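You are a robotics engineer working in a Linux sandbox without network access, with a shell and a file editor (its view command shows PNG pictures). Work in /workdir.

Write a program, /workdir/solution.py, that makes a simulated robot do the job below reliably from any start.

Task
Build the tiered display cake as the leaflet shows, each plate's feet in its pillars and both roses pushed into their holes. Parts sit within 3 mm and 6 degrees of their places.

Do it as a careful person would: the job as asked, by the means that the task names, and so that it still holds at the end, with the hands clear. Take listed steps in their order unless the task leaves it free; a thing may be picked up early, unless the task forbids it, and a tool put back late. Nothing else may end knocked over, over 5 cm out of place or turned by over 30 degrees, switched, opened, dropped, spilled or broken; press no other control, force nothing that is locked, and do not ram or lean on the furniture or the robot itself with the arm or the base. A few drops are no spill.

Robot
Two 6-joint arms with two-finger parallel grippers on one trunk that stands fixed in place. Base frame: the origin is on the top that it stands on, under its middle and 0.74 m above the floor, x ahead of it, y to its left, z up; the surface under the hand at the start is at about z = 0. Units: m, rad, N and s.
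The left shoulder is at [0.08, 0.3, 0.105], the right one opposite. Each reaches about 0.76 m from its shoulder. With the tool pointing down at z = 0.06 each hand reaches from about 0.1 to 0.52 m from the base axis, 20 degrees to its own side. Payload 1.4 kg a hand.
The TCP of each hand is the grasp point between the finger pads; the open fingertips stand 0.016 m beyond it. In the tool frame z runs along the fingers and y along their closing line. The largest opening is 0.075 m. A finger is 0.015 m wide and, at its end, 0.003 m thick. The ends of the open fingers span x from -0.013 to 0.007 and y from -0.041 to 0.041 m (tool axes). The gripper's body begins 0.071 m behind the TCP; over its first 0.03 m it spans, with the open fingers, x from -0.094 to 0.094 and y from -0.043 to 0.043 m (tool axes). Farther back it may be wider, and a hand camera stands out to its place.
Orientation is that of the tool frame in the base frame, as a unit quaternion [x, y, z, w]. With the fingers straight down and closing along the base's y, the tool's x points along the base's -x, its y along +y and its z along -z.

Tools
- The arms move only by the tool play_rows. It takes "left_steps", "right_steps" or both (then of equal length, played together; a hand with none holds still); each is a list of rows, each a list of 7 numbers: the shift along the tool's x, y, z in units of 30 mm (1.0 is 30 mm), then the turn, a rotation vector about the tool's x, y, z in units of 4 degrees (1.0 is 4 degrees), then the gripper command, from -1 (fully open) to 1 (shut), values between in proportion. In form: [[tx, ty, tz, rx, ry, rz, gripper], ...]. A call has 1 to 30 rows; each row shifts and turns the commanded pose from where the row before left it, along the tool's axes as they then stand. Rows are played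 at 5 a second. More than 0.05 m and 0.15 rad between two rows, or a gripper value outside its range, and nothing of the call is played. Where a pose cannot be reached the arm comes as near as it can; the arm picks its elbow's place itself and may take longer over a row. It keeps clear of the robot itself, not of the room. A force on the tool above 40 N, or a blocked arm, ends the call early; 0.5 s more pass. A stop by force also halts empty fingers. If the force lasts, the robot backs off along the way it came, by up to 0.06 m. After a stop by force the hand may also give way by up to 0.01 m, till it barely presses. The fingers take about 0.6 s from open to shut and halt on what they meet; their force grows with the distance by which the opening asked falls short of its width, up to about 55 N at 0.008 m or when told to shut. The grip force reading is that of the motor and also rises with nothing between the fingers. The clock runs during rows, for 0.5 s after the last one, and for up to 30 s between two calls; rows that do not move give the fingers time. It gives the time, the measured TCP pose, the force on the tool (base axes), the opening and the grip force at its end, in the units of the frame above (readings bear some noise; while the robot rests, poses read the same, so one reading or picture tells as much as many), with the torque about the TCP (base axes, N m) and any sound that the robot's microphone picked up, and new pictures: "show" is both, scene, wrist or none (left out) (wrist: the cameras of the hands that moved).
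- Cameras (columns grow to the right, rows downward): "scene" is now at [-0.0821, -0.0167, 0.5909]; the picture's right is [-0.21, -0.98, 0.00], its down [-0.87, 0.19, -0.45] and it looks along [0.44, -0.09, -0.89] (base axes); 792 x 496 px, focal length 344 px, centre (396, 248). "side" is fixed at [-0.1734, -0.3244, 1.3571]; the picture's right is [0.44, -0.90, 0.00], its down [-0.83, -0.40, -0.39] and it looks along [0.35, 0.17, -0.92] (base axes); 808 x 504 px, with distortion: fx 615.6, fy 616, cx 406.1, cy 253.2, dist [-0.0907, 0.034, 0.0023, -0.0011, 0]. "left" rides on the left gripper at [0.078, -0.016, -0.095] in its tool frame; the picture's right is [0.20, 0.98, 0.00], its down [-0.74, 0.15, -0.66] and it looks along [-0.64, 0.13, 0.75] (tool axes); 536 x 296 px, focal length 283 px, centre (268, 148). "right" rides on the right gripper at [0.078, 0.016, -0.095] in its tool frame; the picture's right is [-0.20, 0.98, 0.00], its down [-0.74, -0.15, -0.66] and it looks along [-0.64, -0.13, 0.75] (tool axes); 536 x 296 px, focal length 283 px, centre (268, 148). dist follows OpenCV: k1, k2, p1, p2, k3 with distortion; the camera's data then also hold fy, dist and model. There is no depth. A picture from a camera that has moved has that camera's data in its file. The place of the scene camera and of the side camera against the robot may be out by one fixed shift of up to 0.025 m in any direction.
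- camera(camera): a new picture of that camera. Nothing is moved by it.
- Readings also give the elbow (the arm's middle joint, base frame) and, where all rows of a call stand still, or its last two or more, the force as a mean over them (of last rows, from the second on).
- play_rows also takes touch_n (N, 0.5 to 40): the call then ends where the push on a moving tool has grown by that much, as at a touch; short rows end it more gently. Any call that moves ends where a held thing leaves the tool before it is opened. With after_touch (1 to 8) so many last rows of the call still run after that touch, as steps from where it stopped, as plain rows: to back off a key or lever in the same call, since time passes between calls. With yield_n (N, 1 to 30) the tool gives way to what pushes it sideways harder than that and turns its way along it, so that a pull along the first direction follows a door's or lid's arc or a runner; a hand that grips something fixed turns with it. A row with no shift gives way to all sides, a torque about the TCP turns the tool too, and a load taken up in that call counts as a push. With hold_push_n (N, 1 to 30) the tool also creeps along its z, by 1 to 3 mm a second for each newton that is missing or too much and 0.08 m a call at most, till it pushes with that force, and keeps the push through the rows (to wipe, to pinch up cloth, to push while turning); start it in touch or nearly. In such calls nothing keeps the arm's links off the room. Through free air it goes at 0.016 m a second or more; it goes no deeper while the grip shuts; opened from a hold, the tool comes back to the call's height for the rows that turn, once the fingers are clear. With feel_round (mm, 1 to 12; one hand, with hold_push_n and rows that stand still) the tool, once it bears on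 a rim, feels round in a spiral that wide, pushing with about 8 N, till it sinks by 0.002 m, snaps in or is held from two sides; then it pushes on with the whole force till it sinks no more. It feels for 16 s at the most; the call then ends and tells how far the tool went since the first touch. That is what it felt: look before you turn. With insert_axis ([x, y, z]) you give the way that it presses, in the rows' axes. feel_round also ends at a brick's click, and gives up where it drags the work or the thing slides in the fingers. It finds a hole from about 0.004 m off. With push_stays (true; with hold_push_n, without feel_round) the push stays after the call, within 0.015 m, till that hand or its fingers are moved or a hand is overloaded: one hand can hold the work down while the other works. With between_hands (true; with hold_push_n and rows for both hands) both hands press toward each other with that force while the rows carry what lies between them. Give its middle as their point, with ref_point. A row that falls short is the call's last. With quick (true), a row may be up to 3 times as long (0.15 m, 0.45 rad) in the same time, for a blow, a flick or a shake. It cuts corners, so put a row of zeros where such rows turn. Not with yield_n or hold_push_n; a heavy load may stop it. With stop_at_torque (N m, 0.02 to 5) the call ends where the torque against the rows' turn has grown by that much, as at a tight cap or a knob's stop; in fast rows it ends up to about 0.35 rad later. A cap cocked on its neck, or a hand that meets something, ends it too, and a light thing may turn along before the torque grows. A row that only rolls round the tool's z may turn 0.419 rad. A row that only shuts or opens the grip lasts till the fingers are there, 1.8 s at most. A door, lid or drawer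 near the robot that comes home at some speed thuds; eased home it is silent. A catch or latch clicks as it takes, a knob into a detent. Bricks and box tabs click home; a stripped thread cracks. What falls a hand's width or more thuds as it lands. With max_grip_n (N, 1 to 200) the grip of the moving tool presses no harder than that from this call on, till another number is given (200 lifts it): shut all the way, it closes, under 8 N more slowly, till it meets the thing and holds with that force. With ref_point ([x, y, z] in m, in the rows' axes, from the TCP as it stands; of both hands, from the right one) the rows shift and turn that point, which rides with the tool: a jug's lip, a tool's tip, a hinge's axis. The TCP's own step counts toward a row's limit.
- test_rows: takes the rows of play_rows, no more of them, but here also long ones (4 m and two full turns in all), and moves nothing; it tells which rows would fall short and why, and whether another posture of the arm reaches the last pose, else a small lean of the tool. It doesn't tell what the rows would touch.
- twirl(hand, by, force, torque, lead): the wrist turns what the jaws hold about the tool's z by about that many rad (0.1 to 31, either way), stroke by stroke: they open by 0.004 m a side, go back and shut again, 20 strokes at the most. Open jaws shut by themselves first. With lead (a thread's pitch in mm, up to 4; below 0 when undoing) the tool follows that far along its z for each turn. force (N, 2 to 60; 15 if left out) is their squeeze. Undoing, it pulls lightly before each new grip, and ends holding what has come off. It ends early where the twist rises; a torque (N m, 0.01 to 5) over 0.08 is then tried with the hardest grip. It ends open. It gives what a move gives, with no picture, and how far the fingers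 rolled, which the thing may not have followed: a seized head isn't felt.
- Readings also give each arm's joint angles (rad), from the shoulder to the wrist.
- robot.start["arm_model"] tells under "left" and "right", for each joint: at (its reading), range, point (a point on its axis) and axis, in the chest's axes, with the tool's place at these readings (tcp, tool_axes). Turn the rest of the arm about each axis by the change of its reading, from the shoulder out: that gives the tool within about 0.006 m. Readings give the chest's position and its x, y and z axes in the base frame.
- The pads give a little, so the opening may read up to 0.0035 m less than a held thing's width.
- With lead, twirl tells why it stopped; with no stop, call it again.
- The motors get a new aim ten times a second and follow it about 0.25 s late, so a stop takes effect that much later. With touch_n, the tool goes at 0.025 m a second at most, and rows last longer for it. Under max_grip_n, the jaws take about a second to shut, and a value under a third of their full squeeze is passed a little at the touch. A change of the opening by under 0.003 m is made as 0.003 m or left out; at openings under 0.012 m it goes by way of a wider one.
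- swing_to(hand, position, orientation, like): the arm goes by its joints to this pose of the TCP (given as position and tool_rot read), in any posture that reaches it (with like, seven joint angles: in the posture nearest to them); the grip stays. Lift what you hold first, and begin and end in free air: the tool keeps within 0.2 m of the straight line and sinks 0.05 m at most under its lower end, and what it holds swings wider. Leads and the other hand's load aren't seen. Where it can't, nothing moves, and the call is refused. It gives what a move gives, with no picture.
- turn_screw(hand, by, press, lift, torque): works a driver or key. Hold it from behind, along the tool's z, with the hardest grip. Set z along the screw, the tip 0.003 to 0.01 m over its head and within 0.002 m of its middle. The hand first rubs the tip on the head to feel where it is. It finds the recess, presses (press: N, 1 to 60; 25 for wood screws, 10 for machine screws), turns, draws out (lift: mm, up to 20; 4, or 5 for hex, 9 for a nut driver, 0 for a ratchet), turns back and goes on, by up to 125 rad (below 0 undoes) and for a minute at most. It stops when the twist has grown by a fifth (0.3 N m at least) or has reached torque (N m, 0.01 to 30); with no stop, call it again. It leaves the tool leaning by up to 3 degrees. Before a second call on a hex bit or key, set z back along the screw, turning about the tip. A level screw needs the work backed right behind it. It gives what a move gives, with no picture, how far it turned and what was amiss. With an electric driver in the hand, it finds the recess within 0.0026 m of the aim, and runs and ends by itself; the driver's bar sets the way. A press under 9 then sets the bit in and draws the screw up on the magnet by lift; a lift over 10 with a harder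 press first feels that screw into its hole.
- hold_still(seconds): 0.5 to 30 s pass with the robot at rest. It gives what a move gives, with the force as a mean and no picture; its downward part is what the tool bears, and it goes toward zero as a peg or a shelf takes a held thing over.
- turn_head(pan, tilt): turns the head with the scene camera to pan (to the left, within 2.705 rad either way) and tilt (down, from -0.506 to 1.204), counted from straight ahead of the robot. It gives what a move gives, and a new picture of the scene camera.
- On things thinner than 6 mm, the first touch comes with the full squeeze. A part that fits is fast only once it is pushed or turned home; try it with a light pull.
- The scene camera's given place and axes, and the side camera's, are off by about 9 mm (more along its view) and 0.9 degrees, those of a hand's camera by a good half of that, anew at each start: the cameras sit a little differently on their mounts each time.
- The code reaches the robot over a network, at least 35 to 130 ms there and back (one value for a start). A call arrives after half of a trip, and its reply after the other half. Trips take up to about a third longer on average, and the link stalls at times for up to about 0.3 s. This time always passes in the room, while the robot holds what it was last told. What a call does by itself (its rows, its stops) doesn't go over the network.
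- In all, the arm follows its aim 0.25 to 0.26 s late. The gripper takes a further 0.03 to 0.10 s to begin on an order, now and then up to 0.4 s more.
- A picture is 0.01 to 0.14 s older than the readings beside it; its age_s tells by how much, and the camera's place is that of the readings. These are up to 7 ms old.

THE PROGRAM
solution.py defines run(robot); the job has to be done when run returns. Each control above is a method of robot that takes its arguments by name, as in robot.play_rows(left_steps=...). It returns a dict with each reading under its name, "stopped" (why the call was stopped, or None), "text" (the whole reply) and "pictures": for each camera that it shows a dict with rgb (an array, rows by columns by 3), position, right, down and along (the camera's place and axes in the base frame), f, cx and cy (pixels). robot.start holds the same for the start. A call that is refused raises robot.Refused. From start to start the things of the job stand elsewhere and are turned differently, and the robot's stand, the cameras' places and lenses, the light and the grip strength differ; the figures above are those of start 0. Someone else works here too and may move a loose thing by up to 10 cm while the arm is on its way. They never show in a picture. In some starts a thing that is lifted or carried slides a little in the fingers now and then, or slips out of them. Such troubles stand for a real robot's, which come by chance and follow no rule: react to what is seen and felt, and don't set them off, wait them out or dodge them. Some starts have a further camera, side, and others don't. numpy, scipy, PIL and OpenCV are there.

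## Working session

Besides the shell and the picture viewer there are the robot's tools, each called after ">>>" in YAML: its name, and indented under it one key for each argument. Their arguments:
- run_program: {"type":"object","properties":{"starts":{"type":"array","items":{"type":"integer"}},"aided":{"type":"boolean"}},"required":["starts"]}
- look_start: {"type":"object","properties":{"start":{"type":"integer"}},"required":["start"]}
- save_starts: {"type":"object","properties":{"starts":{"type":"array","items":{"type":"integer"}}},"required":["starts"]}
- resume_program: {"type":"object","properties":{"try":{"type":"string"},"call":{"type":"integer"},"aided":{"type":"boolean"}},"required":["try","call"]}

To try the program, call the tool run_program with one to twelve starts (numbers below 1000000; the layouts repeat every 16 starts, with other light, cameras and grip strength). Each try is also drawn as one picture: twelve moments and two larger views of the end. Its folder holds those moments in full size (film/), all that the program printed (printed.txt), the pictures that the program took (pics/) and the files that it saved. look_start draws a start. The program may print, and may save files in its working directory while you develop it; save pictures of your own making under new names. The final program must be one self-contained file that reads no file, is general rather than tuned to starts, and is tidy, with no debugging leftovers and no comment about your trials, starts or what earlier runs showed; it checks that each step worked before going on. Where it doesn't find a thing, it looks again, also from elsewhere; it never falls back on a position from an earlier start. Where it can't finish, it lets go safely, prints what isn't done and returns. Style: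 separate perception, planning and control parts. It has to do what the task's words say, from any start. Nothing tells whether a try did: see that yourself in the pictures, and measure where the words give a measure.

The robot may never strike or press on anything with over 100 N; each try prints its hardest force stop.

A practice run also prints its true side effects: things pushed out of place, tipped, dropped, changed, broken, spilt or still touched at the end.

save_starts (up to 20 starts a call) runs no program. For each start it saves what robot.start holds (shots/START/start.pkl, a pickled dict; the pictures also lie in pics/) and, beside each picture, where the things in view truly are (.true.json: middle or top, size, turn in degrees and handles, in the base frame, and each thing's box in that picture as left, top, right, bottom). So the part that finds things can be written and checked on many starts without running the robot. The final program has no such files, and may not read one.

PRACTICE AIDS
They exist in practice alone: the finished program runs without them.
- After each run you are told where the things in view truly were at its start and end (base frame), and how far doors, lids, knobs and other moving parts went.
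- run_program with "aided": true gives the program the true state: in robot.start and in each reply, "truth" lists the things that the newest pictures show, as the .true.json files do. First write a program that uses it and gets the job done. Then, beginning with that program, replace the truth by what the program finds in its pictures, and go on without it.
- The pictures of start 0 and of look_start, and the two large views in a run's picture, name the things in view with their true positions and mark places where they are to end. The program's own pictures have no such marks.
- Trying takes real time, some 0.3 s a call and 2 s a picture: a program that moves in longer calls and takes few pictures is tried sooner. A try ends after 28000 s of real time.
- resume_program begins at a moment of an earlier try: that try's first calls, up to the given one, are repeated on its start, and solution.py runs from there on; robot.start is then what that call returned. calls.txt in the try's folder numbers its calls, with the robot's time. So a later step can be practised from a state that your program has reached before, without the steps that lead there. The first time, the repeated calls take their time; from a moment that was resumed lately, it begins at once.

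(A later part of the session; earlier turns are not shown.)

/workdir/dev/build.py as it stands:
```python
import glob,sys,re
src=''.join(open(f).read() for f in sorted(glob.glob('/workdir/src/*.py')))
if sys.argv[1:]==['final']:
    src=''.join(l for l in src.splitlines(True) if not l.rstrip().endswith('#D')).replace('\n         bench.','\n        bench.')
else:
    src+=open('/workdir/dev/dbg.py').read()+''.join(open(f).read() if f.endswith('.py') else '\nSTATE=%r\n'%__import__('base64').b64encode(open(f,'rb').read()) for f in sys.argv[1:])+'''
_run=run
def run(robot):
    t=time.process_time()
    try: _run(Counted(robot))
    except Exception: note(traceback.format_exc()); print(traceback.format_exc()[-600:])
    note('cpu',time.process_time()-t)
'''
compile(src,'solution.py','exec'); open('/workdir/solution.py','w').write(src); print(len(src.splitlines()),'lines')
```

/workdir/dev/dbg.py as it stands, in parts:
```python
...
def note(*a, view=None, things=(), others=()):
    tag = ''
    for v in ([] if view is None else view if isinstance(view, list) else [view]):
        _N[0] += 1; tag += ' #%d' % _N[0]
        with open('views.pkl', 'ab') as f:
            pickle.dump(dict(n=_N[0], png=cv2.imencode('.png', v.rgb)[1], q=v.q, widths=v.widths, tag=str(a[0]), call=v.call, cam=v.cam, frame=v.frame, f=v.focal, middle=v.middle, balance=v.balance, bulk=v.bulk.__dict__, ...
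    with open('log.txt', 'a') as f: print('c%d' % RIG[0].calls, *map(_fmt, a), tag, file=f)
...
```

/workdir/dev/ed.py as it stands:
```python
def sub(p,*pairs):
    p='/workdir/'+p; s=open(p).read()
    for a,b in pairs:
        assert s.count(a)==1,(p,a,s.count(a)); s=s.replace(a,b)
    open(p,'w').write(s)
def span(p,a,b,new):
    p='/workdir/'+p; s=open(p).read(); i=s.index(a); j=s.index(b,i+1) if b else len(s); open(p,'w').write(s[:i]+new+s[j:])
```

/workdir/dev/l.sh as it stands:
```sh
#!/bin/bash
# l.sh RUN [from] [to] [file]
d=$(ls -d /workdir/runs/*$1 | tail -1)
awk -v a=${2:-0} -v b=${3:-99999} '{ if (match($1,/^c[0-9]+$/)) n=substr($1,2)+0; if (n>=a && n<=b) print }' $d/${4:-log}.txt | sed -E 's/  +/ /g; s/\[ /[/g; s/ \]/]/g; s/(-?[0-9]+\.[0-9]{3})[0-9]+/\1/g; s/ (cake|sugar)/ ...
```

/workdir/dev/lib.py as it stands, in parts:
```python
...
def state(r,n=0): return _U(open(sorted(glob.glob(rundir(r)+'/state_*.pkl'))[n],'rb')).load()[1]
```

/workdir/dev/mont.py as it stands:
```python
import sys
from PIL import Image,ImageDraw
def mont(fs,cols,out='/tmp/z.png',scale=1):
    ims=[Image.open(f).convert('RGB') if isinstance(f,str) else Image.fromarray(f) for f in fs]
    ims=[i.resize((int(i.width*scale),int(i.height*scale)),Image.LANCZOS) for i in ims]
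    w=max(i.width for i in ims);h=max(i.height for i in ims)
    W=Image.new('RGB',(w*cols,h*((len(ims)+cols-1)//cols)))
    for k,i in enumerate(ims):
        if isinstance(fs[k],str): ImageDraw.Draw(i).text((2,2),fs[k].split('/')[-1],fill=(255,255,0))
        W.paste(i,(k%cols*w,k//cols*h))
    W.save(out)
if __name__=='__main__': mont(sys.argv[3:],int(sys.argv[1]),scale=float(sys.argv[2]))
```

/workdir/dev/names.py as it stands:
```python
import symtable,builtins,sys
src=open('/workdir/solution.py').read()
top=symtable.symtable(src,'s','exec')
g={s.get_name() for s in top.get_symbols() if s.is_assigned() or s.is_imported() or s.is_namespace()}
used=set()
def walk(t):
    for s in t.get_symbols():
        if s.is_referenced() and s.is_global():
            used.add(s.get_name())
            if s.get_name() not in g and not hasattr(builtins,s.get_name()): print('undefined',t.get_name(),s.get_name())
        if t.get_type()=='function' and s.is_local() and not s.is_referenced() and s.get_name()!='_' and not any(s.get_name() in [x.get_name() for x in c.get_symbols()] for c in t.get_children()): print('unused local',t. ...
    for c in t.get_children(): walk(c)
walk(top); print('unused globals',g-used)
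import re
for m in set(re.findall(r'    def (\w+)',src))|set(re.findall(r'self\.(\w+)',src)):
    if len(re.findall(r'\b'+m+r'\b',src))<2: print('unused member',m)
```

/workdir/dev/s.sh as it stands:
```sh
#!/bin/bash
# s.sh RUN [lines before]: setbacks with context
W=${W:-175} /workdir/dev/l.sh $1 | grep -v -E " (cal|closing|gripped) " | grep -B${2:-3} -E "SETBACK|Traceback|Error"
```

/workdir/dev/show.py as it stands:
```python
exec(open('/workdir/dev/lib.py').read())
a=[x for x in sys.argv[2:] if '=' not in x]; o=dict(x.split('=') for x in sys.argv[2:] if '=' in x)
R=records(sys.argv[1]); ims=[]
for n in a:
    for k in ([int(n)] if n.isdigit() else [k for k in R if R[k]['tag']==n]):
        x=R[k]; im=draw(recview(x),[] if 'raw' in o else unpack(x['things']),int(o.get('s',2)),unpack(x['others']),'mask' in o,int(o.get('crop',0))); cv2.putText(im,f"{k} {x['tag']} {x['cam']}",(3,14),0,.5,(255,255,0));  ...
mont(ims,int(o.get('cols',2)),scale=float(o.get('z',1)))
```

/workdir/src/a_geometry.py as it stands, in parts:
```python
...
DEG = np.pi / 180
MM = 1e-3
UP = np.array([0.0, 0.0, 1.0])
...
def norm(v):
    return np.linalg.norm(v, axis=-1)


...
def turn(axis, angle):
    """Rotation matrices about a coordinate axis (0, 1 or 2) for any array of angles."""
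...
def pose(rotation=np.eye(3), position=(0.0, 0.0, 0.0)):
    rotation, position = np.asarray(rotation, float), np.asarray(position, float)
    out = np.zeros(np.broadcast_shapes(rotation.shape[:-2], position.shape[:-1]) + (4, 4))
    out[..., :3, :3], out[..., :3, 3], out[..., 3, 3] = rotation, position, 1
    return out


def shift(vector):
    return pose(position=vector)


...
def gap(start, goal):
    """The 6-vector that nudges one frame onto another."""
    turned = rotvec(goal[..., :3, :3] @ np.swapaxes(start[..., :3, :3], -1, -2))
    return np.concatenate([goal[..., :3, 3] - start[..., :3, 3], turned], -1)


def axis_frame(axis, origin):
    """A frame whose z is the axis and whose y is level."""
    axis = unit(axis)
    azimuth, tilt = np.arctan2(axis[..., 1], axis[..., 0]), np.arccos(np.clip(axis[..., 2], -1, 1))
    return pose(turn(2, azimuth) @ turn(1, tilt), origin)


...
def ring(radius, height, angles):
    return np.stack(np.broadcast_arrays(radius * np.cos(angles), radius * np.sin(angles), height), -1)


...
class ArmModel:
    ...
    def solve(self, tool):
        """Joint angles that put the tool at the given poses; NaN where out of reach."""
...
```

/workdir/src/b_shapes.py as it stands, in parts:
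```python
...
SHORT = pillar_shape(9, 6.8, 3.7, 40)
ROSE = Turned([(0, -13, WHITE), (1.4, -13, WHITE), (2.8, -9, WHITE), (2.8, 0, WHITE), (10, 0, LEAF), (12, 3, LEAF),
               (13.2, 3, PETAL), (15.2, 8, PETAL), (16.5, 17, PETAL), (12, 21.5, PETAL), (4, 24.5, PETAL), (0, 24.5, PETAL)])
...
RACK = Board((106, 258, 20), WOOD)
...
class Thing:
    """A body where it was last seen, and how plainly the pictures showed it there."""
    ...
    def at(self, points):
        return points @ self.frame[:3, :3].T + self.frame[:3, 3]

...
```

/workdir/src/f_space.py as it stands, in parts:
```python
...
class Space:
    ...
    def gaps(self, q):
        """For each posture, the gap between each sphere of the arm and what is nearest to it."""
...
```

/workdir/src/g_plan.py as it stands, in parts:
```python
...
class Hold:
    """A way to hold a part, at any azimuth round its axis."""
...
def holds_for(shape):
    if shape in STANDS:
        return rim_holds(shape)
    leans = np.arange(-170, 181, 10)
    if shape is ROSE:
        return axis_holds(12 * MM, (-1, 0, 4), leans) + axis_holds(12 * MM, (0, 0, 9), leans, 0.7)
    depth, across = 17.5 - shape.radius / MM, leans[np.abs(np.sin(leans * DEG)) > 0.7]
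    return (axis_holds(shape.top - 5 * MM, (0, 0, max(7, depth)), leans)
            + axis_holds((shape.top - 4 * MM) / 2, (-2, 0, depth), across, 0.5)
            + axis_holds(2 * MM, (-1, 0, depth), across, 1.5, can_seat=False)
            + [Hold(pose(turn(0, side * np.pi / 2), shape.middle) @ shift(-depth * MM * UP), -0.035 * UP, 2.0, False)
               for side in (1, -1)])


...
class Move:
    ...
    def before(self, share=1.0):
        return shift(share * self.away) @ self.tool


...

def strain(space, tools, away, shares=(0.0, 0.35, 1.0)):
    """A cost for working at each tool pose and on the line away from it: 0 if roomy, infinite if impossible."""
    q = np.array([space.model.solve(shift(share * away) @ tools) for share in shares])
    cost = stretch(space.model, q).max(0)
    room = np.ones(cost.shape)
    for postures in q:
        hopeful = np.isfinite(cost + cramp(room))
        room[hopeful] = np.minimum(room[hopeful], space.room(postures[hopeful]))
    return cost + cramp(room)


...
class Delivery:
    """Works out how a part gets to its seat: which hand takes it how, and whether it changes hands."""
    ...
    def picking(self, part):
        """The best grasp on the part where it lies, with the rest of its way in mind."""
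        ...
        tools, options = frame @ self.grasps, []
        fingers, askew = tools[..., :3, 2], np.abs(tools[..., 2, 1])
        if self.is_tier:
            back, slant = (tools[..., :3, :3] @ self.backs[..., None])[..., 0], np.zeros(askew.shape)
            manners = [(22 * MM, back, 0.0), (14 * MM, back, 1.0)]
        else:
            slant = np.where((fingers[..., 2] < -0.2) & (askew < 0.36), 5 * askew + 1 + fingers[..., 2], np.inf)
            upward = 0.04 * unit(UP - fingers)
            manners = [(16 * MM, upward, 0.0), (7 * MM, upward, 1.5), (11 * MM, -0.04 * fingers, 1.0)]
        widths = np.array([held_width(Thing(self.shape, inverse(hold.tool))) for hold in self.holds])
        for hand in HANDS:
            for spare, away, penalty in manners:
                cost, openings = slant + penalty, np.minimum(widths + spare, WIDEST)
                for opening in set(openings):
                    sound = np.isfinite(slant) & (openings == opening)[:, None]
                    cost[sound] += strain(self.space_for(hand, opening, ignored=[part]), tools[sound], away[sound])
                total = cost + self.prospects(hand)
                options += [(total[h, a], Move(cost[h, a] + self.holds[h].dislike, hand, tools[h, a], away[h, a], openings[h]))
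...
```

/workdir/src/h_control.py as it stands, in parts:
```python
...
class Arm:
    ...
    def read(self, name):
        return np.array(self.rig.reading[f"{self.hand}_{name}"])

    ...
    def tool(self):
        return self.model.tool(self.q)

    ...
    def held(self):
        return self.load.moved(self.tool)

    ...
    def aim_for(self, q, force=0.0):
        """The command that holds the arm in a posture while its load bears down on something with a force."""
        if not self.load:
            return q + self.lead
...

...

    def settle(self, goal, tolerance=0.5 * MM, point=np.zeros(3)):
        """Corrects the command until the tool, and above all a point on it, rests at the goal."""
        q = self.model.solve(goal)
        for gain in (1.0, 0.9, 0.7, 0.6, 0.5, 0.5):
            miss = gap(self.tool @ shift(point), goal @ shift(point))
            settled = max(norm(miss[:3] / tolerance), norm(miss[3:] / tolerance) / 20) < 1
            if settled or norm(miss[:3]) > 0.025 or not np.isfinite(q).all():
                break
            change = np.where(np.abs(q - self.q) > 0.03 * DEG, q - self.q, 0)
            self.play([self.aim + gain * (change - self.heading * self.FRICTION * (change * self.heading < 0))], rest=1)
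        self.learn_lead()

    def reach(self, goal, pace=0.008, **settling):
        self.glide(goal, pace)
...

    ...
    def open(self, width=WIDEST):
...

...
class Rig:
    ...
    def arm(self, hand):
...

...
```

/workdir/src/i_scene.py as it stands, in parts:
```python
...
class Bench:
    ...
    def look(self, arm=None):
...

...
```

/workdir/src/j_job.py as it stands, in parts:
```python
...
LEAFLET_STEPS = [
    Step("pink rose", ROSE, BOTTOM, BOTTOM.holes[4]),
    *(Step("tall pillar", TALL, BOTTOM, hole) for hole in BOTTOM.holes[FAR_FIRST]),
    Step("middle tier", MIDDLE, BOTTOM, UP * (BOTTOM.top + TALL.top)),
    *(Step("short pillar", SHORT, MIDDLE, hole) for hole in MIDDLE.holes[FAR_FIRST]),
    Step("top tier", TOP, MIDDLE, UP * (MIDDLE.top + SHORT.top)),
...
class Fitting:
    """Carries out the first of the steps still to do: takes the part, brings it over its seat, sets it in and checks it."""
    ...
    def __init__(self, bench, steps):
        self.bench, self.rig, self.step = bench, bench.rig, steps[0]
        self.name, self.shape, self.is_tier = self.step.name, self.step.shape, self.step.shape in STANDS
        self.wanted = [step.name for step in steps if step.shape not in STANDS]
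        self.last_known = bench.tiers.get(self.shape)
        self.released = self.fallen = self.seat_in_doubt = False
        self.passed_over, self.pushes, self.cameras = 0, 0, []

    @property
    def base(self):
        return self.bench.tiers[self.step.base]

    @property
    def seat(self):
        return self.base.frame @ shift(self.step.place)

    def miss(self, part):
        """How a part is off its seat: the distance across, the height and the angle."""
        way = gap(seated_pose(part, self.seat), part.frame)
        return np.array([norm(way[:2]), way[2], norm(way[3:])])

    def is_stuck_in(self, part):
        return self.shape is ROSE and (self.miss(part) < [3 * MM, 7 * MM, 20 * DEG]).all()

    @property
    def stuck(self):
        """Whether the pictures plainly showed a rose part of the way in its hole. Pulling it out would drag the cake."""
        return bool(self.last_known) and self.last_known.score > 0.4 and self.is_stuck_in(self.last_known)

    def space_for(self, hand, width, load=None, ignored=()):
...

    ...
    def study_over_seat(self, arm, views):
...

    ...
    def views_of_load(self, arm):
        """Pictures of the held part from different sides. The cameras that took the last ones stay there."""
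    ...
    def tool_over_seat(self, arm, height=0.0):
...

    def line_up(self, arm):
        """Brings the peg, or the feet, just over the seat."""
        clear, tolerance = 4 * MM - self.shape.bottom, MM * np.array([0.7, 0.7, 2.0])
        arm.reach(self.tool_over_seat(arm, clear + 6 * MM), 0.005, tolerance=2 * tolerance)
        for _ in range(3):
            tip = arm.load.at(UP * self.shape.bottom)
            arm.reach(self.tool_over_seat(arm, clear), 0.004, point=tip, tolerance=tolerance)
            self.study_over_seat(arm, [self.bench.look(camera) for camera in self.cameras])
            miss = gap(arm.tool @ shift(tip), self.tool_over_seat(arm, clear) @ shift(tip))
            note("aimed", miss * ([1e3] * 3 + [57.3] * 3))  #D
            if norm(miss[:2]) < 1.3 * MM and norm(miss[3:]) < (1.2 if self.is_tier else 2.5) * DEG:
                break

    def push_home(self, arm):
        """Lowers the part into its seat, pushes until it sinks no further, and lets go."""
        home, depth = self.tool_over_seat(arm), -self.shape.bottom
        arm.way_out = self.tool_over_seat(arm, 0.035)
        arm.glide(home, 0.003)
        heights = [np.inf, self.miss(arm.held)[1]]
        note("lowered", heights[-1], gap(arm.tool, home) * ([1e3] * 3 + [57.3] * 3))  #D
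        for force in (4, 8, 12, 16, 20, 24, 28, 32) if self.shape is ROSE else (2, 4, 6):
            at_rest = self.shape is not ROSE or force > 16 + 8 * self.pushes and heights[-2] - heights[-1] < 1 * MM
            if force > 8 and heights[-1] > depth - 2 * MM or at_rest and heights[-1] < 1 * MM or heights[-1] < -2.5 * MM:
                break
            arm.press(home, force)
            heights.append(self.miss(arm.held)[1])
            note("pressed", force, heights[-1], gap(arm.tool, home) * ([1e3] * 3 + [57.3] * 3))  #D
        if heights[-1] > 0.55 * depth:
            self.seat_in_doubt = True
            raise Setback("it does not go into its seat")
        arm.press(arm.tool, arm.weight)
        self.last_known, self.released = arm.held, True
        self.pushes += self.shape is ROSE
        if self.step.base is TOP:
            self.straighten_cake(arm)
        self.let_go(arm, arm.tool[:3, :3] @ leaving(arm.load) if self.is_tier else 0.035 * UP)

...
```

View /tmp/z.png

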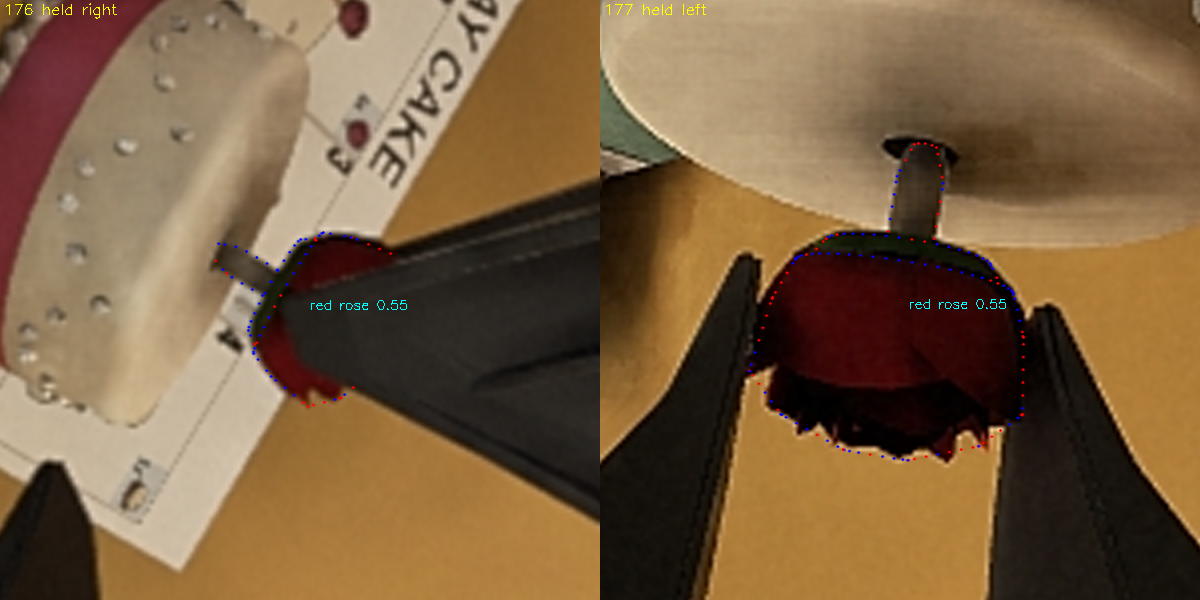

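```bash
cd /workdir && W=170 dev/l.sh 034_start24 509 520 trace; W=150 dev/l.sh 034_start24 500 600 | grep -E "pick|checkpoint|onward|located"; grep -h "pressed 8 " runs/03*/log.txt runs/028*/log.txt| awk '{printf "%.1f ", $4*1000}'; python3 dev/show.py 034_start24 141 142 z=0.6 raw=1 mask=1
```

```text
c509 left open [254.6 27.2 104.5] lead [3.1 -2.1 4.2 -.4 -.6 .] q [-56. 10. 97. 59. 9. -24.] [.1 .1 -1. .2 .2 .1] F [-.2 .5 -.6] w .06
c510 left travel [329.7 5.4 55.1] lead [3.2 -3.6 4.9 -1. -.3 -.2] q [-46. 22. 93. 50. -14. 48.] [.2 -. -1. .1 -.6 .3] F [.3 .7 -.2] w .06
c512 left glide [329.2 2.6 37.1] lead [1.4 -5.3 3.4 -.8 -.5 -.2] q [-46. 24. 95. 47. -14. 48.] [-.3 . -.7 -.3 -.1 -.2] F [1.6 -1.5 1.2] w .06
c513 left settle [330.4 1.4 37.1] lead [3.1 -6.4 5.2 -1.2 -1. -.3] q [-47. 24. 95. 47. -14. 47.] [-.2 -.2 -.7 -.7 -.1 -.] F [-.5 1. 1.] w .06
c514 left glide [329. .7 36.2] lead [1.8 -9.4 -15. -.9 -.3 -.4] q [-47. 24. 96. 46. -14. 47.] [-.6 1.9 .9 -3.7 -.3 -.2] F [2.2 1.9 12.9] w .06
c515 left settle [329.4 .7 35.2] lead [2.6 -11.4 -32.7 -.2 -.3 -.6] q [-47. 24. 96. 45. -14. 47.] [-.9 4.1 1.9 -6.4 .2 -.2] F [.9 4.2 21.4] w .060
c517 left settle [333.1 -6.6 18.7] lead [2.4 -5.5 4.9 -1.3 -.9 -.3] q [-47. 26. 97. 41. -14. 47.] [-.2 -.4 -.2 -.9 -.2 .] F [-1.4 2.5 -.4] w .06
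c518 left glide [330.7 2.2 55.7] lead [3.7 -4. 10.1 -1.3 -1. -.] q [-46. 23. 92. 50. -14. 49.] [.1 -.7 -1.1 .1 -.2 .] F [-.2 -.8 -1.1] w .06
c519 left travel [281.3 390.9 270.1] lead [-.8 -.6 4.2 .1 -.8 .6] q [25. -30. 101. 64. -6. 6.] [-.2 -.4 -.5 .1 .4 -.7] F [.4 -.1 -.2] w .06
c502 checkpoint 9 short pillar 
c508 located <short pillar [.329 -.005 .008] tilt 91.8 az 174 s .64> <short pillar [.330 -.005 .008] tilt 91.4 az 174 s .60> TRUE short pillar [.33, -
c508 pick left 17.9 .06 [-.012 -.342 -.939] [. -1. . . .013 .008] 
c525 located <short pillar [.331 -.003 .009] tilt 91.6 az 175 s .48> <short pillar [.331 -.003 .008] tilt 92.0 az 175 s .50> TRUE short pillar [.332, 
c531 located <short pillar [.330 -.003 .009] tilt 92.0 az 176 s .73> <short pillar [.330 -.003 .009] tilt 92.3 az 175 s .70> TRUE short pillar [.332, 
c535 located <short pillar [.330 -.003 .009] tilt 92.1 az 176 s .76> <short pillar [.330 -.003 .009] tilt 92.4 az 176 s .72> TRUE short pillar [.332, 
c540 located <short pillar [.330 -.003 .009] tilt 92.0 az 176 s .76> <short pillar [.330 -.003 .009] tilt 92.8 az 176 s .72> TRUE short pillar [.332, 
c544 located <short pillar [.330 -.004 .008] tilt 90.0 az 175 s .52> <short pillar [.330 -.004 .008] tilt 92.0 az 175 s .51> TRUE short pillar [.332, 
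c544 pick left 25.3 .06 [.004 -.343 -.939] [-. -1. . . .013 .008] 
c560 onward right 4.72 True [.287 .924 -.251] [.258 .147 .126] 
c580 onward right .362 False [.011 .940 -.340] [.287 -.134 .180] 
c588 onward right .467 False [.979 .16 -.123] [.273 -.129 .176] 
6.2 7.7 7.4 8.1 7.3 6.8 5.7 5.3 6.5 8.1 6.9 6.0 7.5 7.0 7.4 8.5 6.6 8.0 8.5 7.5 6.9 6.9 7.9 6.2 7.1 7.5 3.9 7.3 6.8 4.5 8.4 0.3 6.7 0.9 7.0 -0.6 5.2 -0.8 6.3 -0.9 
```

View /tmp/z.png

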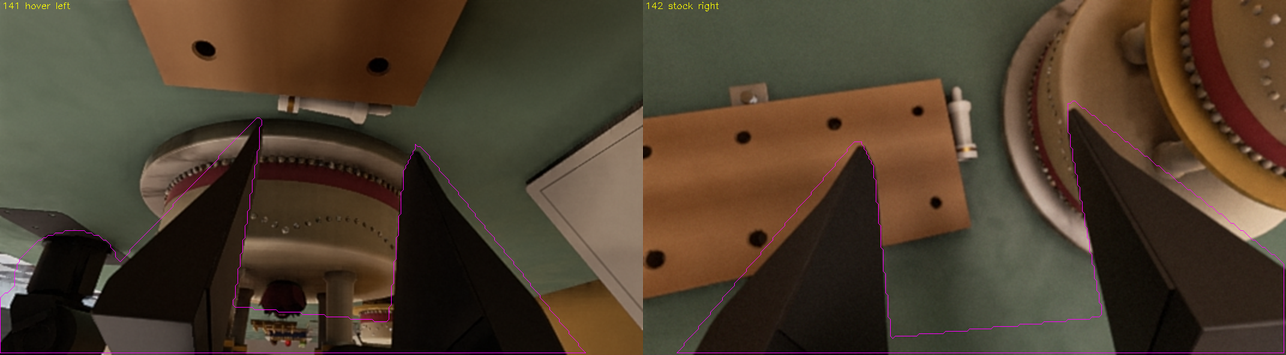

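```bash
cd /workdir && cat > /tmp/p.py <<'EOF'
exec(open('/workdir/dev/lib.py').read())
b=state('034_start24',9); f=Fitting(b,LEAFLET_STEPS[9:]); print(b.furniture[RACK].frame[:3,3],b.furniture[RACK].at(np.array([0,-.129,0])),b.furniture[RACK].at(np.array([0,.129,0])))
b.loose=[p for p in b.loose if p.shape is not SHORT]
d=Delivery(SHORT,f.seat,f.space_for)
for y in (-.007,-.005,-.003,-.002):
    p=Thing(SHORT,axis_frame(ring(1,-.03,175*DEG),[.33,y,.009])@shift(-SHORT.middle)); t=time.time(); m=d.picking(p)
    print(y,m and (m.hand,round(m.cost,1),m.opening,m.tool[:3,2],m.tool[:3,0],m.tool[:3,3],m.away),round(time.time()-t,1))
    if m:
        s=f.space_for(m.hand,m.opening); 
        for sh in (0,.3,.6,1):
            g=s.gaps(s.model.solve(m.before(sh)))[0]; print('    ',sh,[round(g[s.group==k].min()*1e3,1) for k in range(1,6)],end='')
        print()
EOF
python3 /tmp/p.py; grep -n "def between_pads" -A12 src/*.py | cut -c1-170; grep -n "def end_to_end" -A4 src/*.py | cut -c1-170
```

```text
[0.308 0.137 0.001] [0.308 0.008 0.001] [0.307 0.266 0.001]
-0.007 ('left', np.float64(8.7), np.float64(0.069), array([-0.002, -0.343, -0.939]), array([ 0.092,  0.935, -0.342]), array([ 0.33 , -0.004,  0.017]), array([0.   , 0.007, 0.039])) 2.5
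     0 [np.float64(112.5), np.float64(184.7), np.float64(39.4), np.float64(6.0), np.float64(1.7)]     0.3 [np.float64(113.0), np.float64(185.1), np.float64(156.0), np.float64(11.6), np.float64(2.6)]     0.6 [np.float64(113.4), np.float64(185.6), np.float64(161.8), np.float64(20.7), np.float64(6.5)]     1 [np.float64(113.8), np.float64(186.4), np.float64(169.5), np.float64(29.0), np.float64(18.7)]
-0.005 ('left', np.float64(17.9), np.float64(0.060000000000000005), array([-0.002, -0.343, -0.939]), array([ 0.092,  0.935, -0.342]), array([ 0.33 , -0.002,  0.017]), array([0.   , 0.007, 0.039])) 2.5
     0 [np.float64(112.6), np.float64(185.3), np.float64(41.0), np.float64(8.0), np.float64(0.1)]     0.3 [np.float64(113.1), np.float64(185.7), np.float64(155.9), np.float64(13.3), np.float64(1.0)]     0.6 [np.float64(113.5), np.float64(186.2), np.float64(161.7), np.float64(22.1), np.float64(5.3)]     1 [np.float64(113.9), np.float64(186.9), np.float64(169.4), np.float64(31.0), np.float64(18.6)]
-0.003 None 0.2
-0.002 None 0.2
src/e_calibrate.py:7:def between_pads(load):
src/e_calibrate.py-8-    """A small part as closing fingers leave it: centred between them and squared up by them."""
src/e_calibrate.py-9-    axis = unit(load.axis * ([0, 1, 0] if end_to_end(load) else [1, 0, 1]))
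src/e_calibrate.py-10-    turned = rot(np.cross(load.axis, axis)) @ load.frame[:3, :3]
src/e_calibrate.py-11-    return replace(load, frame=pose(turned, load.centre * [1, 0, 1]) @ shift(-load.shape.middle))
src/e_calibrate.py-12-
src/e_calibrate.py-13-
src/e_calibrate.py-14-def likely_slips(part, tool, views, others, swivels):
src/e_calibrate.py-15-    """For each swivel of a part between the pads, the slide along them at which the views' colours suit it best."""
src/e_calibrate.py-16-    slides = MM * np.c_[tuple(grid(range(-12, 13, 2), [-1.5, 0, 1.5], range(-16, 25, 2)))] @ tool[:3, :3].T
src/e_calibrate.py-17-    for swivel in swivels:
src/e_calibrate.py-18-        turned, marks = part.moved(tool @ pose(turn(1, swivel)) @ inverse(tool)), -200 * norm(slides)
src/e_calibrate.py-19-        for view in views:
src/e_calibrate.py:3:def end_to_end(load):
src/e_calibrate.py-4-    return load.shape in (TALL, SHORT) and abs(load.axis[1]) > 0.7
src/e_calibrate.py-5-
src/e_calibrate.py-6-
src/e_calibrate.py-7-def between_pads(load):
```

```bash
cd /workdir && cat > /tmp/e10.py <<'EOF'
exec(open('/workdir/dev/ed.py').read())
sub('src/g_plan.py',
('''            + [Hold(pose(turn(0, side * np.pi / 2), shape.middle) @ shift(-depth * MM * UP), -0.035 * UP, 2.0, False)
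               for side in (1, -1)])
''','''            + [Hold(pose(turn(0, side * np.pi / 2), shape.middle) @ shift(-MM * np.array([aside, 0, depth])),
                    -0.035 * UP, 2 + abs(aside) / 4, can_seat=False) for side in (1, -1) for aside in (-4, 0, 4)])
'''),
('''            manners = [(16 * MM, upward, 0.0), (7 * MM, upward, 1.5), (11 * MM, -0.04 * fingers, 1.0)]
''','''            manners = [(16 * MM, upward, 0.0), (7 * MM, upward, 1.5), (11 * MM, -0.04 * fingers, 1.0),
                       (11 * MM, upward * UP, 1.0)]
'''),
('shares=(0.0, 0.35, 1.0)','shares=(0.0, 0.25, 0.5, 1.0)'))
sub('src/h_control.py',
('''    def settle(self, goal, tolerance=0.5 * MM, point=np.zeros(3)):
        """Corrects the command until the tool, and above all a point on it, rests at the goal."""
''','''    @property
    def held_back(self):
        """Whether the tool is so far behind its command that it must be leaning on something."""
        return norm(gap(*self.model.tool(np.array([self.aim_for(self.q), self.aim])))[:3]) > 0.013

    def settle(self, goal, tolerance=0.5 * MM, point=np.zeros(3), until=lambda: False):
        """Corrects the command until the tool, and above all a point on it, rests at the goal."""
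'''),
('''            if settled or norm(miss[:3]) > 0.025 or not np.isfinite(q).all():
                break
''','''            if self.held_back or until():
                return
            if settled or norm(miss[:3]) > 0.025 or not np.isfinite(q).all():
                break
'''))
sub('src/j_job.py',
('''    def is_stuck_in(self, part):
        return self.shape is ROSE and (self.miss(part) < [3 * MM, 7 * MM, 20 * DEG]).all()
''','''    def is_stuck_in(self, part):
        """Whether a rose's stem may be in its hole. The hole grips even its tip, so lifting the rose would lift the tier."""
        tip = part.at(UP * self.shape.bottom) - self.seat[:3, 3]
        return self.shape is ROSE and norm(tip[:2]) < 3.5 * MM and tip[2] < 2.5 * MM and self.miss(part)[2] < 20 * DEG
'''),
('''        """Whether the pictures plainly showed a rose part of the way in its hole. Pulling it out would drag the cake."""
''','''        """Whether the pictures plainly showed a rose part of the way in its hole."""
'''),
('''        clear, tolerance = 4 * MM - self.shape.bottom, MM * np.array([0.7, 0.7, 2.0])
''','''        clear, tolerance = (8 if self.shape is ROSE else 4) * MM - self.shape.bottom, MM * np.array([0.7, 0.7, 2.0])
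'''),
('''            arm.reach(self.tool_over_seat(arm, clear), 0.004, point=tip, tolerance=tolerance)
''','''            arm.reach(self.tool_over_seat(arm, clear), 0.004, point=tip, tolerance=tolerance, until=lambda: self.is_stuck_in(arm.held))
            if self.is_stuck_in(arm.held):
                break
'''),
('''            if norm(miss[:2]) < 1.3 * MM and norm(miss[3:]) < (1.2 if self.is_tier else 2.5) * DEG:
''','''            if self.is_stuck_in(arm.held) or norm(miss[:2]) < 1.3 * MM and norm(miss[3:]) < (1.2 if self.is_tier else 2.5) * DEG:
'''))
EOF
python3 /tmp/e10.py; python3 /tmp/p.py | sed 's/np.float64//g;s/array//g'; W=190 dev/s.sh 034_start17 7 | tail -9
```

```text
[0.308 0.137 0.001] [0.308 0.008 0.001] [0.307 0.266 0.001]
-0.007 ('left', (9.0), (0.069), ([-0.002, -0.343, -0.939]), ([ 0.092,  0.935, -0.342]), ([ 0.33 , -0.004,  0.017]), ([0.   , 0.007, 0.039])) 2.5
     0 [(112.5), (184.7), (39.4), (6.0), (1.7)]     0.3 [(113.0), (185.1), (156.0), (11.6), (2.6)]     0.6 [(113.4), (185.6), (161.8), (20.7), (6.5)]     1 [(113.8), (186.4), (169.5), (29.0), (18.7)]
-0.005 ('left', (9.6), (0.069), ([-0.002, -0.343, -0.939]), ([ 0.092,  0.935, -0.342]), ([ 0.33 , -0.006,  0.018]), ([0.   , 0.007, 0.039])) 2.3
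     0 [(112.5), (184.1), (38.6), (4.4), (3.4)]     0.3 [(112.9), (184.5), (157.1), (10.9), (4.4)]     0.6 [(113.3), (185.0), (162.9), (20.6), (8.6)]     1 [(113.8), (185.8), (170.6), (27.2), (20.4)]
-0.003 ('left', (10.2), (0.069), ([-0.002, -0.343, -0.939]), ([ 0.092,  0.935, -0.342]), ([ 0.33 , -0.004,  0.018]), ([0.   , 0.007, 0.039])) 1.7
     0 [(112.6), (184.7), (40.2), (6.3), (1.4)]     0.3 [(113.0), (185.1), (157.0), (12.5), (2.4)]     0.6 [(113.4), (185.6), (162.8), (21.8), (7.1)]     1 [(113.9), (186.3), (170.5), (29.2), (20.0)]
-0.002 ('left', (14.8), (0.060000000000000005), ([-0.002, -0.343, -0.939]), ([ 0.092,  0.935, -0.342]), ([ 0.33 , -0.003,  0.018]), ([0.   , 0.007, 0.039])) 1.7
     0 [(112.6), (184.9), (41.0), (7.3), (0.8)]     0.3 [(113.1), (185.3), (157.0), (13.3), (1.8)]     0.6 [(113.5), (185.8), (162.8), (22.5), (6.7)]     1 [(113.9), (186.6), (170.5), (30.2), (20.0)]
--
c340 anchor .738 [-1.432 -1.809 .626 -.291 .232 .] 
c340 held < [.312 -.147 .146] tilt .5 az 140 s .61> [.145 .332 .331 -.154 -.065 -.605] TRUE middle tier [.315, -.149, .146] tilt 1 yaw -90.0 [.61] #96
c340 aimed [-.512 -1.035 -1.258 .341 .412 .635] 
c341 lowered .007 [-.135 -.549 -8.579 .713 .515 .151] 
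c342 pressed 2 .006 [-.326 -.436 -7.039 .041 .048 .026] 
c343 pressed 4 .005 [-.472 -.171 -6.855 .287 .667 .008] 
c344 pressed 6 .004 [-.290 -.160 -6.331 .342 1.153 -.000] 
c344 SETBACK it does not go into its seat 
```

```bash
cd /workdir && cat > /tmp/e11.py <<'EOF'
exec(open('/workdir/dev/ed.py').read())
span('src/j_job.py','    def line_up(self, arm):','    def push_home(self, arm):','''    def hover(self, arm, clear, tolerance=0.7 * MM):
        """Brings the tip of the peg, or the feet, to some height over the seat."""
        def entered():
            return self.is_stuck_in(arm.held)

        if not entered():
            arm.reach(self.tool_over_seat(arm, clear - self.shape.bottom), 0.004, until=entered,
                      point=arm.load.at(UP * self.shape.bottom), tolerance=tolerance * np.array([1, 1, 3]))

    def line_up(self, arm):
        """Aims the part at its seat until the pictures show it right over it."""
        clear = (8 if self.shape is ROSE else 4) * MM
        self.hover(arm, clear + 6 * MM, 1.4 * MM)
        for _ in range(3):
            self.hover(arm, clear)
            if self.is_stuck_in(arm.held):
                return
            self.study_over_seat(arm, [self.bench.look(camera) for camera in self.cameras])
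            aside, askew = norm((arm.held.at(UP * self.shape.bottom) - self.seat[:3, 3])[:2]), self.miss(arm.held)[2]
            note("aimed", aside * 1e3, askew * 57.3)  #D
            if aside < 1.3 * MM and askew < (1.2 if self.is_tier else 2.5) * DEG:
                break
        if self.shape is ROSE:
            self.hover(arm, 4 * MM)

''')
EOF
python3 /tmp/e11.py; grep -n "def push_home" -B3 src/j_job.py | head; W=190 dev/l.sh 034_start17 322 341; W=190 dev/l.sh 034_start17 345 372 | grep -E "held|follow|lowered|anchor "; grep calibrated runs/034_start17/log.txt | cut -c1-200; python3 dev/show.py 034_start17 94 95 96 z=0.6
```

```text
304-        if self.shape is ROSE:
305-            self.hover(arm, 4 * MM)
306-
307:    def push_home(self, arm):
c327 anchor .721 [-.201 -.045 -.431 .204 -.219 -.] 
c327 anchor .742 [-1.479 -1.883 .583 -.301 .227 -.000] 
c327 held < [.311 -.151 .169] tilt .8 az -169 s .56> [-.572 -1.890 .504 -.046 -.678 -.336] TRUE middle tier [.31, -.152, .169] tilt 1 yaw -91.0 [.69 .42] #93 #94
c332 anchor .755 [-1.464 -1.894 .586 -.304 .219 .000] 
c332 held < [.306 -.148 .145] tilt .9 az -166 s .57> [-5.412 .648 -.597 .277 -.386 -.591] TRUE middle tier [.309, -.15, .146] tilt 1 yaw -91.0 [.57] #95
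c332 aimed [5.235 -.750 -.442 -.205 .834 .585] 
c340 anchor .738 [-1.432 -1.809 .626 -.291 .232 .] 
c340 held < [.312 -.147 .146] tilt .5 az 140 s .61> [.145 .332 .331 -.154 -.065 -.605] TRUE middle tier [.315, -.149, .146] tilt 1 yaw -90.0 [.61] #96
c340 aimed [-.512 -1.035 -1.258 .341 .412 .635] 
c341 lowered .007 [-.135 -.549 -8.579 .713 .515 .151] 
c349 follow < [.311 -.149 .032] tilt .0 az 0 s .85> < [.312 -.149 .031] tilt .2 az 166 s .35> [.448 -.625 . . . -3.000] #97
c356 anchor .788 [.175 -.091 -.242 .102 -.298 -.000] 
c356 anchor .716 [-1.219 .522 -1.094 -.191 .221 -.000] 
c356 held < [.317 -.149 .171] tilt .8 az 12 s .57> [5.036 -.458 -.115 -.166 .294 .809] TRUE middle tier [.316, -.151, .171] tilt 1 yaw -89.0 [.63 .5] #98 #99
c361 anchor .711 [-1.189 .425 -1.123 -.103 .203 -.010] 
c361 held < [.311 -.151 .146] tilt .6 az 148 s .50> [.125 -1.599 -.397 .079 -.09 -.868] TRUE middle tier [.31, -.15, .146] tilt 1 yaw -90.0 [.5] #100
c369 anchor .709 [-1.173 .541 -1.076 -.168 .200 .001] 
c369 held < [.311 -.149 .146] tilt .1 az 174 s .50> [-.515 -.867 -.153 -.003 .067 -.153] TRUE middle tier [.31, -.148, .146] tilt 0 yaw -90.0 [.5] #101
c370 lowered .001 [.342 -1.103 -1.201 .041 -.452 .033] 
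c64 calibrated [< [ 0.3117 -0.1491  0.032 ] tilt 0.0 az 0 s 0.85> < [ 0.292  -0.3986  0.0625] tilt 0.0 az 0 s 0.60> < [ 0.457  -0.4026  0.0595] tilt 0.0 az 0 s 0.68>] 
```

View /tmp/z.png

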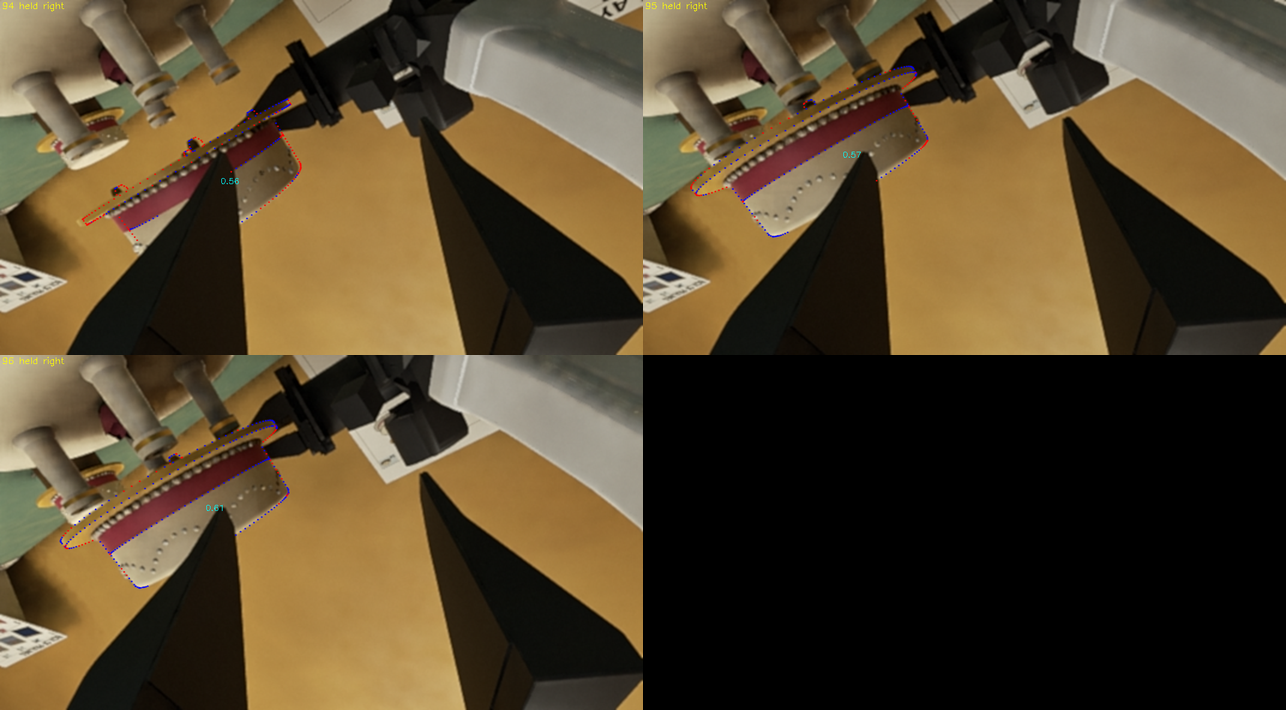

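```bash
cd /workdir && sed -n 14,50p src/e_calibrate.py
```

```text
def likely_slips(part, tool, views, others, swivels):
    """For each swivel of a part between the pads, the slide along them at which the views' colours suit it best."""
    slides = MM * np.c_[tuple(grid(range(-12, 13, 2), [-1.5, 0, 1.5], range(-16, 25, 2)))] @ tool[:3, :3].T
    for swivel in swivels:
        turned, marks = part.moved(tool @ pose(turn(1, swivel)) @ inverse(tool)), -200 * norm(slides)
        for view in views:
            outline = Outline(turned, view, others, spacing=5)
            step = max(1.6, 1.2 * MM / view.pixel_size(part.centre))
            marks += (outline.agreement(view.project(outline.points[:, None] + slides), step) - 0.2).sum(0)
        yield replace(turned.moved(shift(slides[marks.argmax()])), score=marks.max())


def find_held(part, tool, views, others):
    """The pose of a part in a hand, where it may have slid or swivelled."""
    is_tier = part.shape in STANDS
    spread = (2 * MM, 2 * DEG) if is_tier else (MM * np.array([2, 1.5, 2]), DEG * np.array([2, 4, 2]), tool[:3, :3])

    def refined(guess):
        return fit(guess, views, near(guess.frame, *spread), others, (8, 5, 3, 2))

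    guesses = sorted(likely_slips(part, tool, views, others, np.linspace(-1, 1, 11) * (15 if is_tier else 35) * DEG),
                     key=lambda guess: -guess.score)
    unmoved, slipped = refined(part), max(map(refined, guesses[:4]), key=lambda thing: thing.support)
    plainer = slipped.support > 1.1 * unmoved.support + 5 and slipped.score > unmoved.score
    return slipped if plainer and (slipped.scores > 0.3).sum() >= (1 if is_tier else 2) else unmoved


def find_fingertips(views, model, width):
    """The pixels of both fingertips: the ends of what is dark in all of a hand's pictures."""
    zoom, camera = 4, views[0].placed(model.mount)
    light = np.mean([view.colour[..., 1] for view in views], 0)
    around = cv2.blur(cv2.morphologyEx(light, cv2.MORPH_CLOSE, np.ones((45, 45), np.uint8)), (9, 9))
    dark = cv2.resize(light / around, None, fx=zoom, fy=zoom) < 0.56
    pixels = (np.stack(np.meshgrid(*map(np.arange, dark.shape[::-1])), -1) + 0.5) / zoom - 0.5
    expected = camera.project(model.fingertips(width))
    across = unit(expected[0] - expected[1])
    upward, tips = np.array([across[1], -across[0]]), []
```

```bash
cd /workdir && cat > /tmp/e12.py <<'EOF'
exec(open('/workdir/dev/ed.py').read())
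sub('src/j_job.py',
('''            self.study_over_seat(arm, [self.bench.look(camera) for camera in self.cameras])
            aside''','''            expected = arm.held.centre
            self.study_over_seat(arm, [self.bench.look(camera) for camera in self.cameras])
            if norm(arm.held.centre - expected) > 2.5 * MM:
                self.study_over_seat(arm, self.views_of_load(arm))
            aside'''))
EOF
python3 /tmp/e12.py; python3 dev/build.py runs/034_start29/state_0611.pkl; python3 dev/names.py | grep -E "undefined|unused (globals|member)"
```

```text
2359 lines
unused globals {'os', 'TRUTH'}
unused member persistent_load
unused member __getattr__
unused member persistent_id
```

>>> resume_program:
  try: "034_start29"
  call: 611
  aided: true

```text
start 29: the program ran to its end; ended at 1489 s after 69 calls; force stops 0; side effects: none; picture: runs/035_start29/film.png
truly, at the start (base frame, m): middle cake tier middle [0.29, -0.4, 0.063], turned -90.0 degrees; top cake tier middle [0.455, -0.405, 0.06], turned -90.0 degrees; tall pillar middle [0.292, 0.308, 0.032], turned -88.0 degrees; short pillar middle [0.294, -0.025, 0.013], turned -137.0 degrees; tall pillar middle [0.405, 0.099, 0.032], turned -67.0 degrees; short pillar middle [0.178, 0.062, 0.009], turned 165.0 degrees; tall pillar middle [0.123, 0.162, 0.032], turned 77.0 degrees; short pillar middle [0.123, 0.094, 0.009], turned 19.0 degrees; tall pillar middle [0.116, -0.093, 0.032], turned -153.0 degrees; short pillar middle [0.153, -0.024, 0.009], turned 154.0 degrees; pink sugar rose middle [0.398, 0.187, 0.016], turned -116.0 degrees; red sugar rose middle [0.407, 0.335, 0.019], turned 42.0 degrees; bottom cake tier middle [0.31, -0.15, 0.032], turned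 -90.0 degrees; leaflet middle [0.568, 0.028, 0.133], turned -85.0 degrees
truly, at the end (base frame, m): middle cake tier middle [0.311, -0.149, 0.135], turned 0.0 degrees; top cake tier middle [0.31, -0.151, 0.22], turned -90.0 degrees; tall pillar middle [0.273, -0.186, 0.083], turned 142.0 degrees; short pillar middle [0.332, -0.128, 0.176], turned -62.0 degrees; tall pillar middle [0.273, -0.113, 0.083], turned -66.0 degrees; short pillar middle [0.289, -0.172, 0.176], turned -6.0 degrees; tall pillar middle [0.347, -0.113, 0.083], turned 25.0 degrees; short pillar middle [0.332, -0.171, 0.176], turned 0.0 degrees; tall pillar middle [0.347, -0.186, 0.083], turned 152.0 degrees; short pillar middle [0.289, -0.128, 0.176], turned 151.0 degrees; pink sugar rose middle [0.31, -0.151, 0.07], turned -154.0 degrees; red sugar rose middle [0.31, -0.15, 0.25], turned 42.0 degrees; bottom cake tier middle [0.31, -0.15, 0.032], turned -90.0 degrees
```

```bash
cd /workdir && W=150 dev/l.sh 035_start29 640 | grep -v anchor; W=60 dev/l.sh 035_start29 645 675 trace | cut -d l -f 1-4 | cut -c1-45 | tr '\n' ';'
```

```text
c644 held <red rose [.313 -.152 .284] tilt 1.2 az -178 s .58> [1.569 -3.054 -.63 .152 -1.041 .003] TRUE red rose [.311, -.151, .285] tilt 2 yaw 43.0 [
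c655 held <red rose [.313 -.150 .266] tilt .8 az -70 s .61> [-.217 -.104 .147 .308 .124 -.004] TRUE red rose [.31, -.149, .266] tilt 1 yaw 43.0 [.67 .
c655 aimed .882 .793 
c659 lowered .011 [1.166 1.423 -10.926 1.614 .797 .526] 
c660 pressed 4 .009 [1.074 1.691 -9.522 .161 .002 .646] 
c661 pressed 8 .005 [.776 .827 -5.469 -.282 -.025 .530] 
c662 pressed 12 .000 [1.538 -.022 -.695 -.616 -.188 .707] 
c663 pressed 16 -.006 [2.215 -.125 5.989 -.926 -.595 .741] 
c666 lean [-1.232 -.163 -.] .665 TRUE top tier [.31, -.15, .22] tilt 0 yaw -90.0 #11 #12
c671 lean [-.235 -.459 -.] .657 TRUE top tier [.31, -.151, .22] tilt 0 yaw -90.0 #13 #14
c675 check <red rose [.311 -.149 .250] tilt 3.5 az -34 s .61> [1.513 .388 3.481] TRUE red rose [.31, -.15, .25] tilt 1 yaw 42.0 [.68 .57] #15 #16
c678 cpu 26.2 
c645 left glide [306.8 -142. 288.6] lead [-.3;c646 left settle [307.8 -140.8 290.7] lead [1;c647 left glide [307.2 -140.6 279.4] lead [1.;c648 left settle [309.8 -140.7 287.6] lead [1;c649 left settle [306.9 -141. 283.9] lead [1.;c650 left settle [308.3 -141.4 278.8] lead [1;c651 left settle [308.1 -140.1 286.6] lead [.;c652 left settle [308.2 -140.2 285.6] lead [.;c653 left settle [309. -141.7 278.3] lead [-.;c656 left glide [308.2 -141.1 280.9] lead [-1;c657 left settle [307.5 -140. 280.3] lead [-.;c658 left settle [308.1 -140.6 278.7] lead [.;c659 left glide [306.9 -142.2 272.9] lead [.9;c660 left press [307. -142.5 271.5] lead [-3.;c661 left press [307.3 -141.6 267.4] lead [-9;c662 left press [306.5 -140.8 262.6] lead [-1;c663 left press [305.9 -140.7 255.9] lead [-2;c664 left press [306.7 -143.2 261.9] lead [-.;c667 left glide [308.8 -143.2 262.3] lead [1.;c668 left settle [308.5 -142.8 262.2] lead [-;c669 left settle [308.4 -143.1 261.9] lead [-;c672 left open [308.6 -142.9 260.8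] lead [-.3;c673 left glide [308.8 -143.1 294.6] lead [-1;
```

```bash
cd /workdir && python3 dev/build.py
```

```text
2357 lines
```

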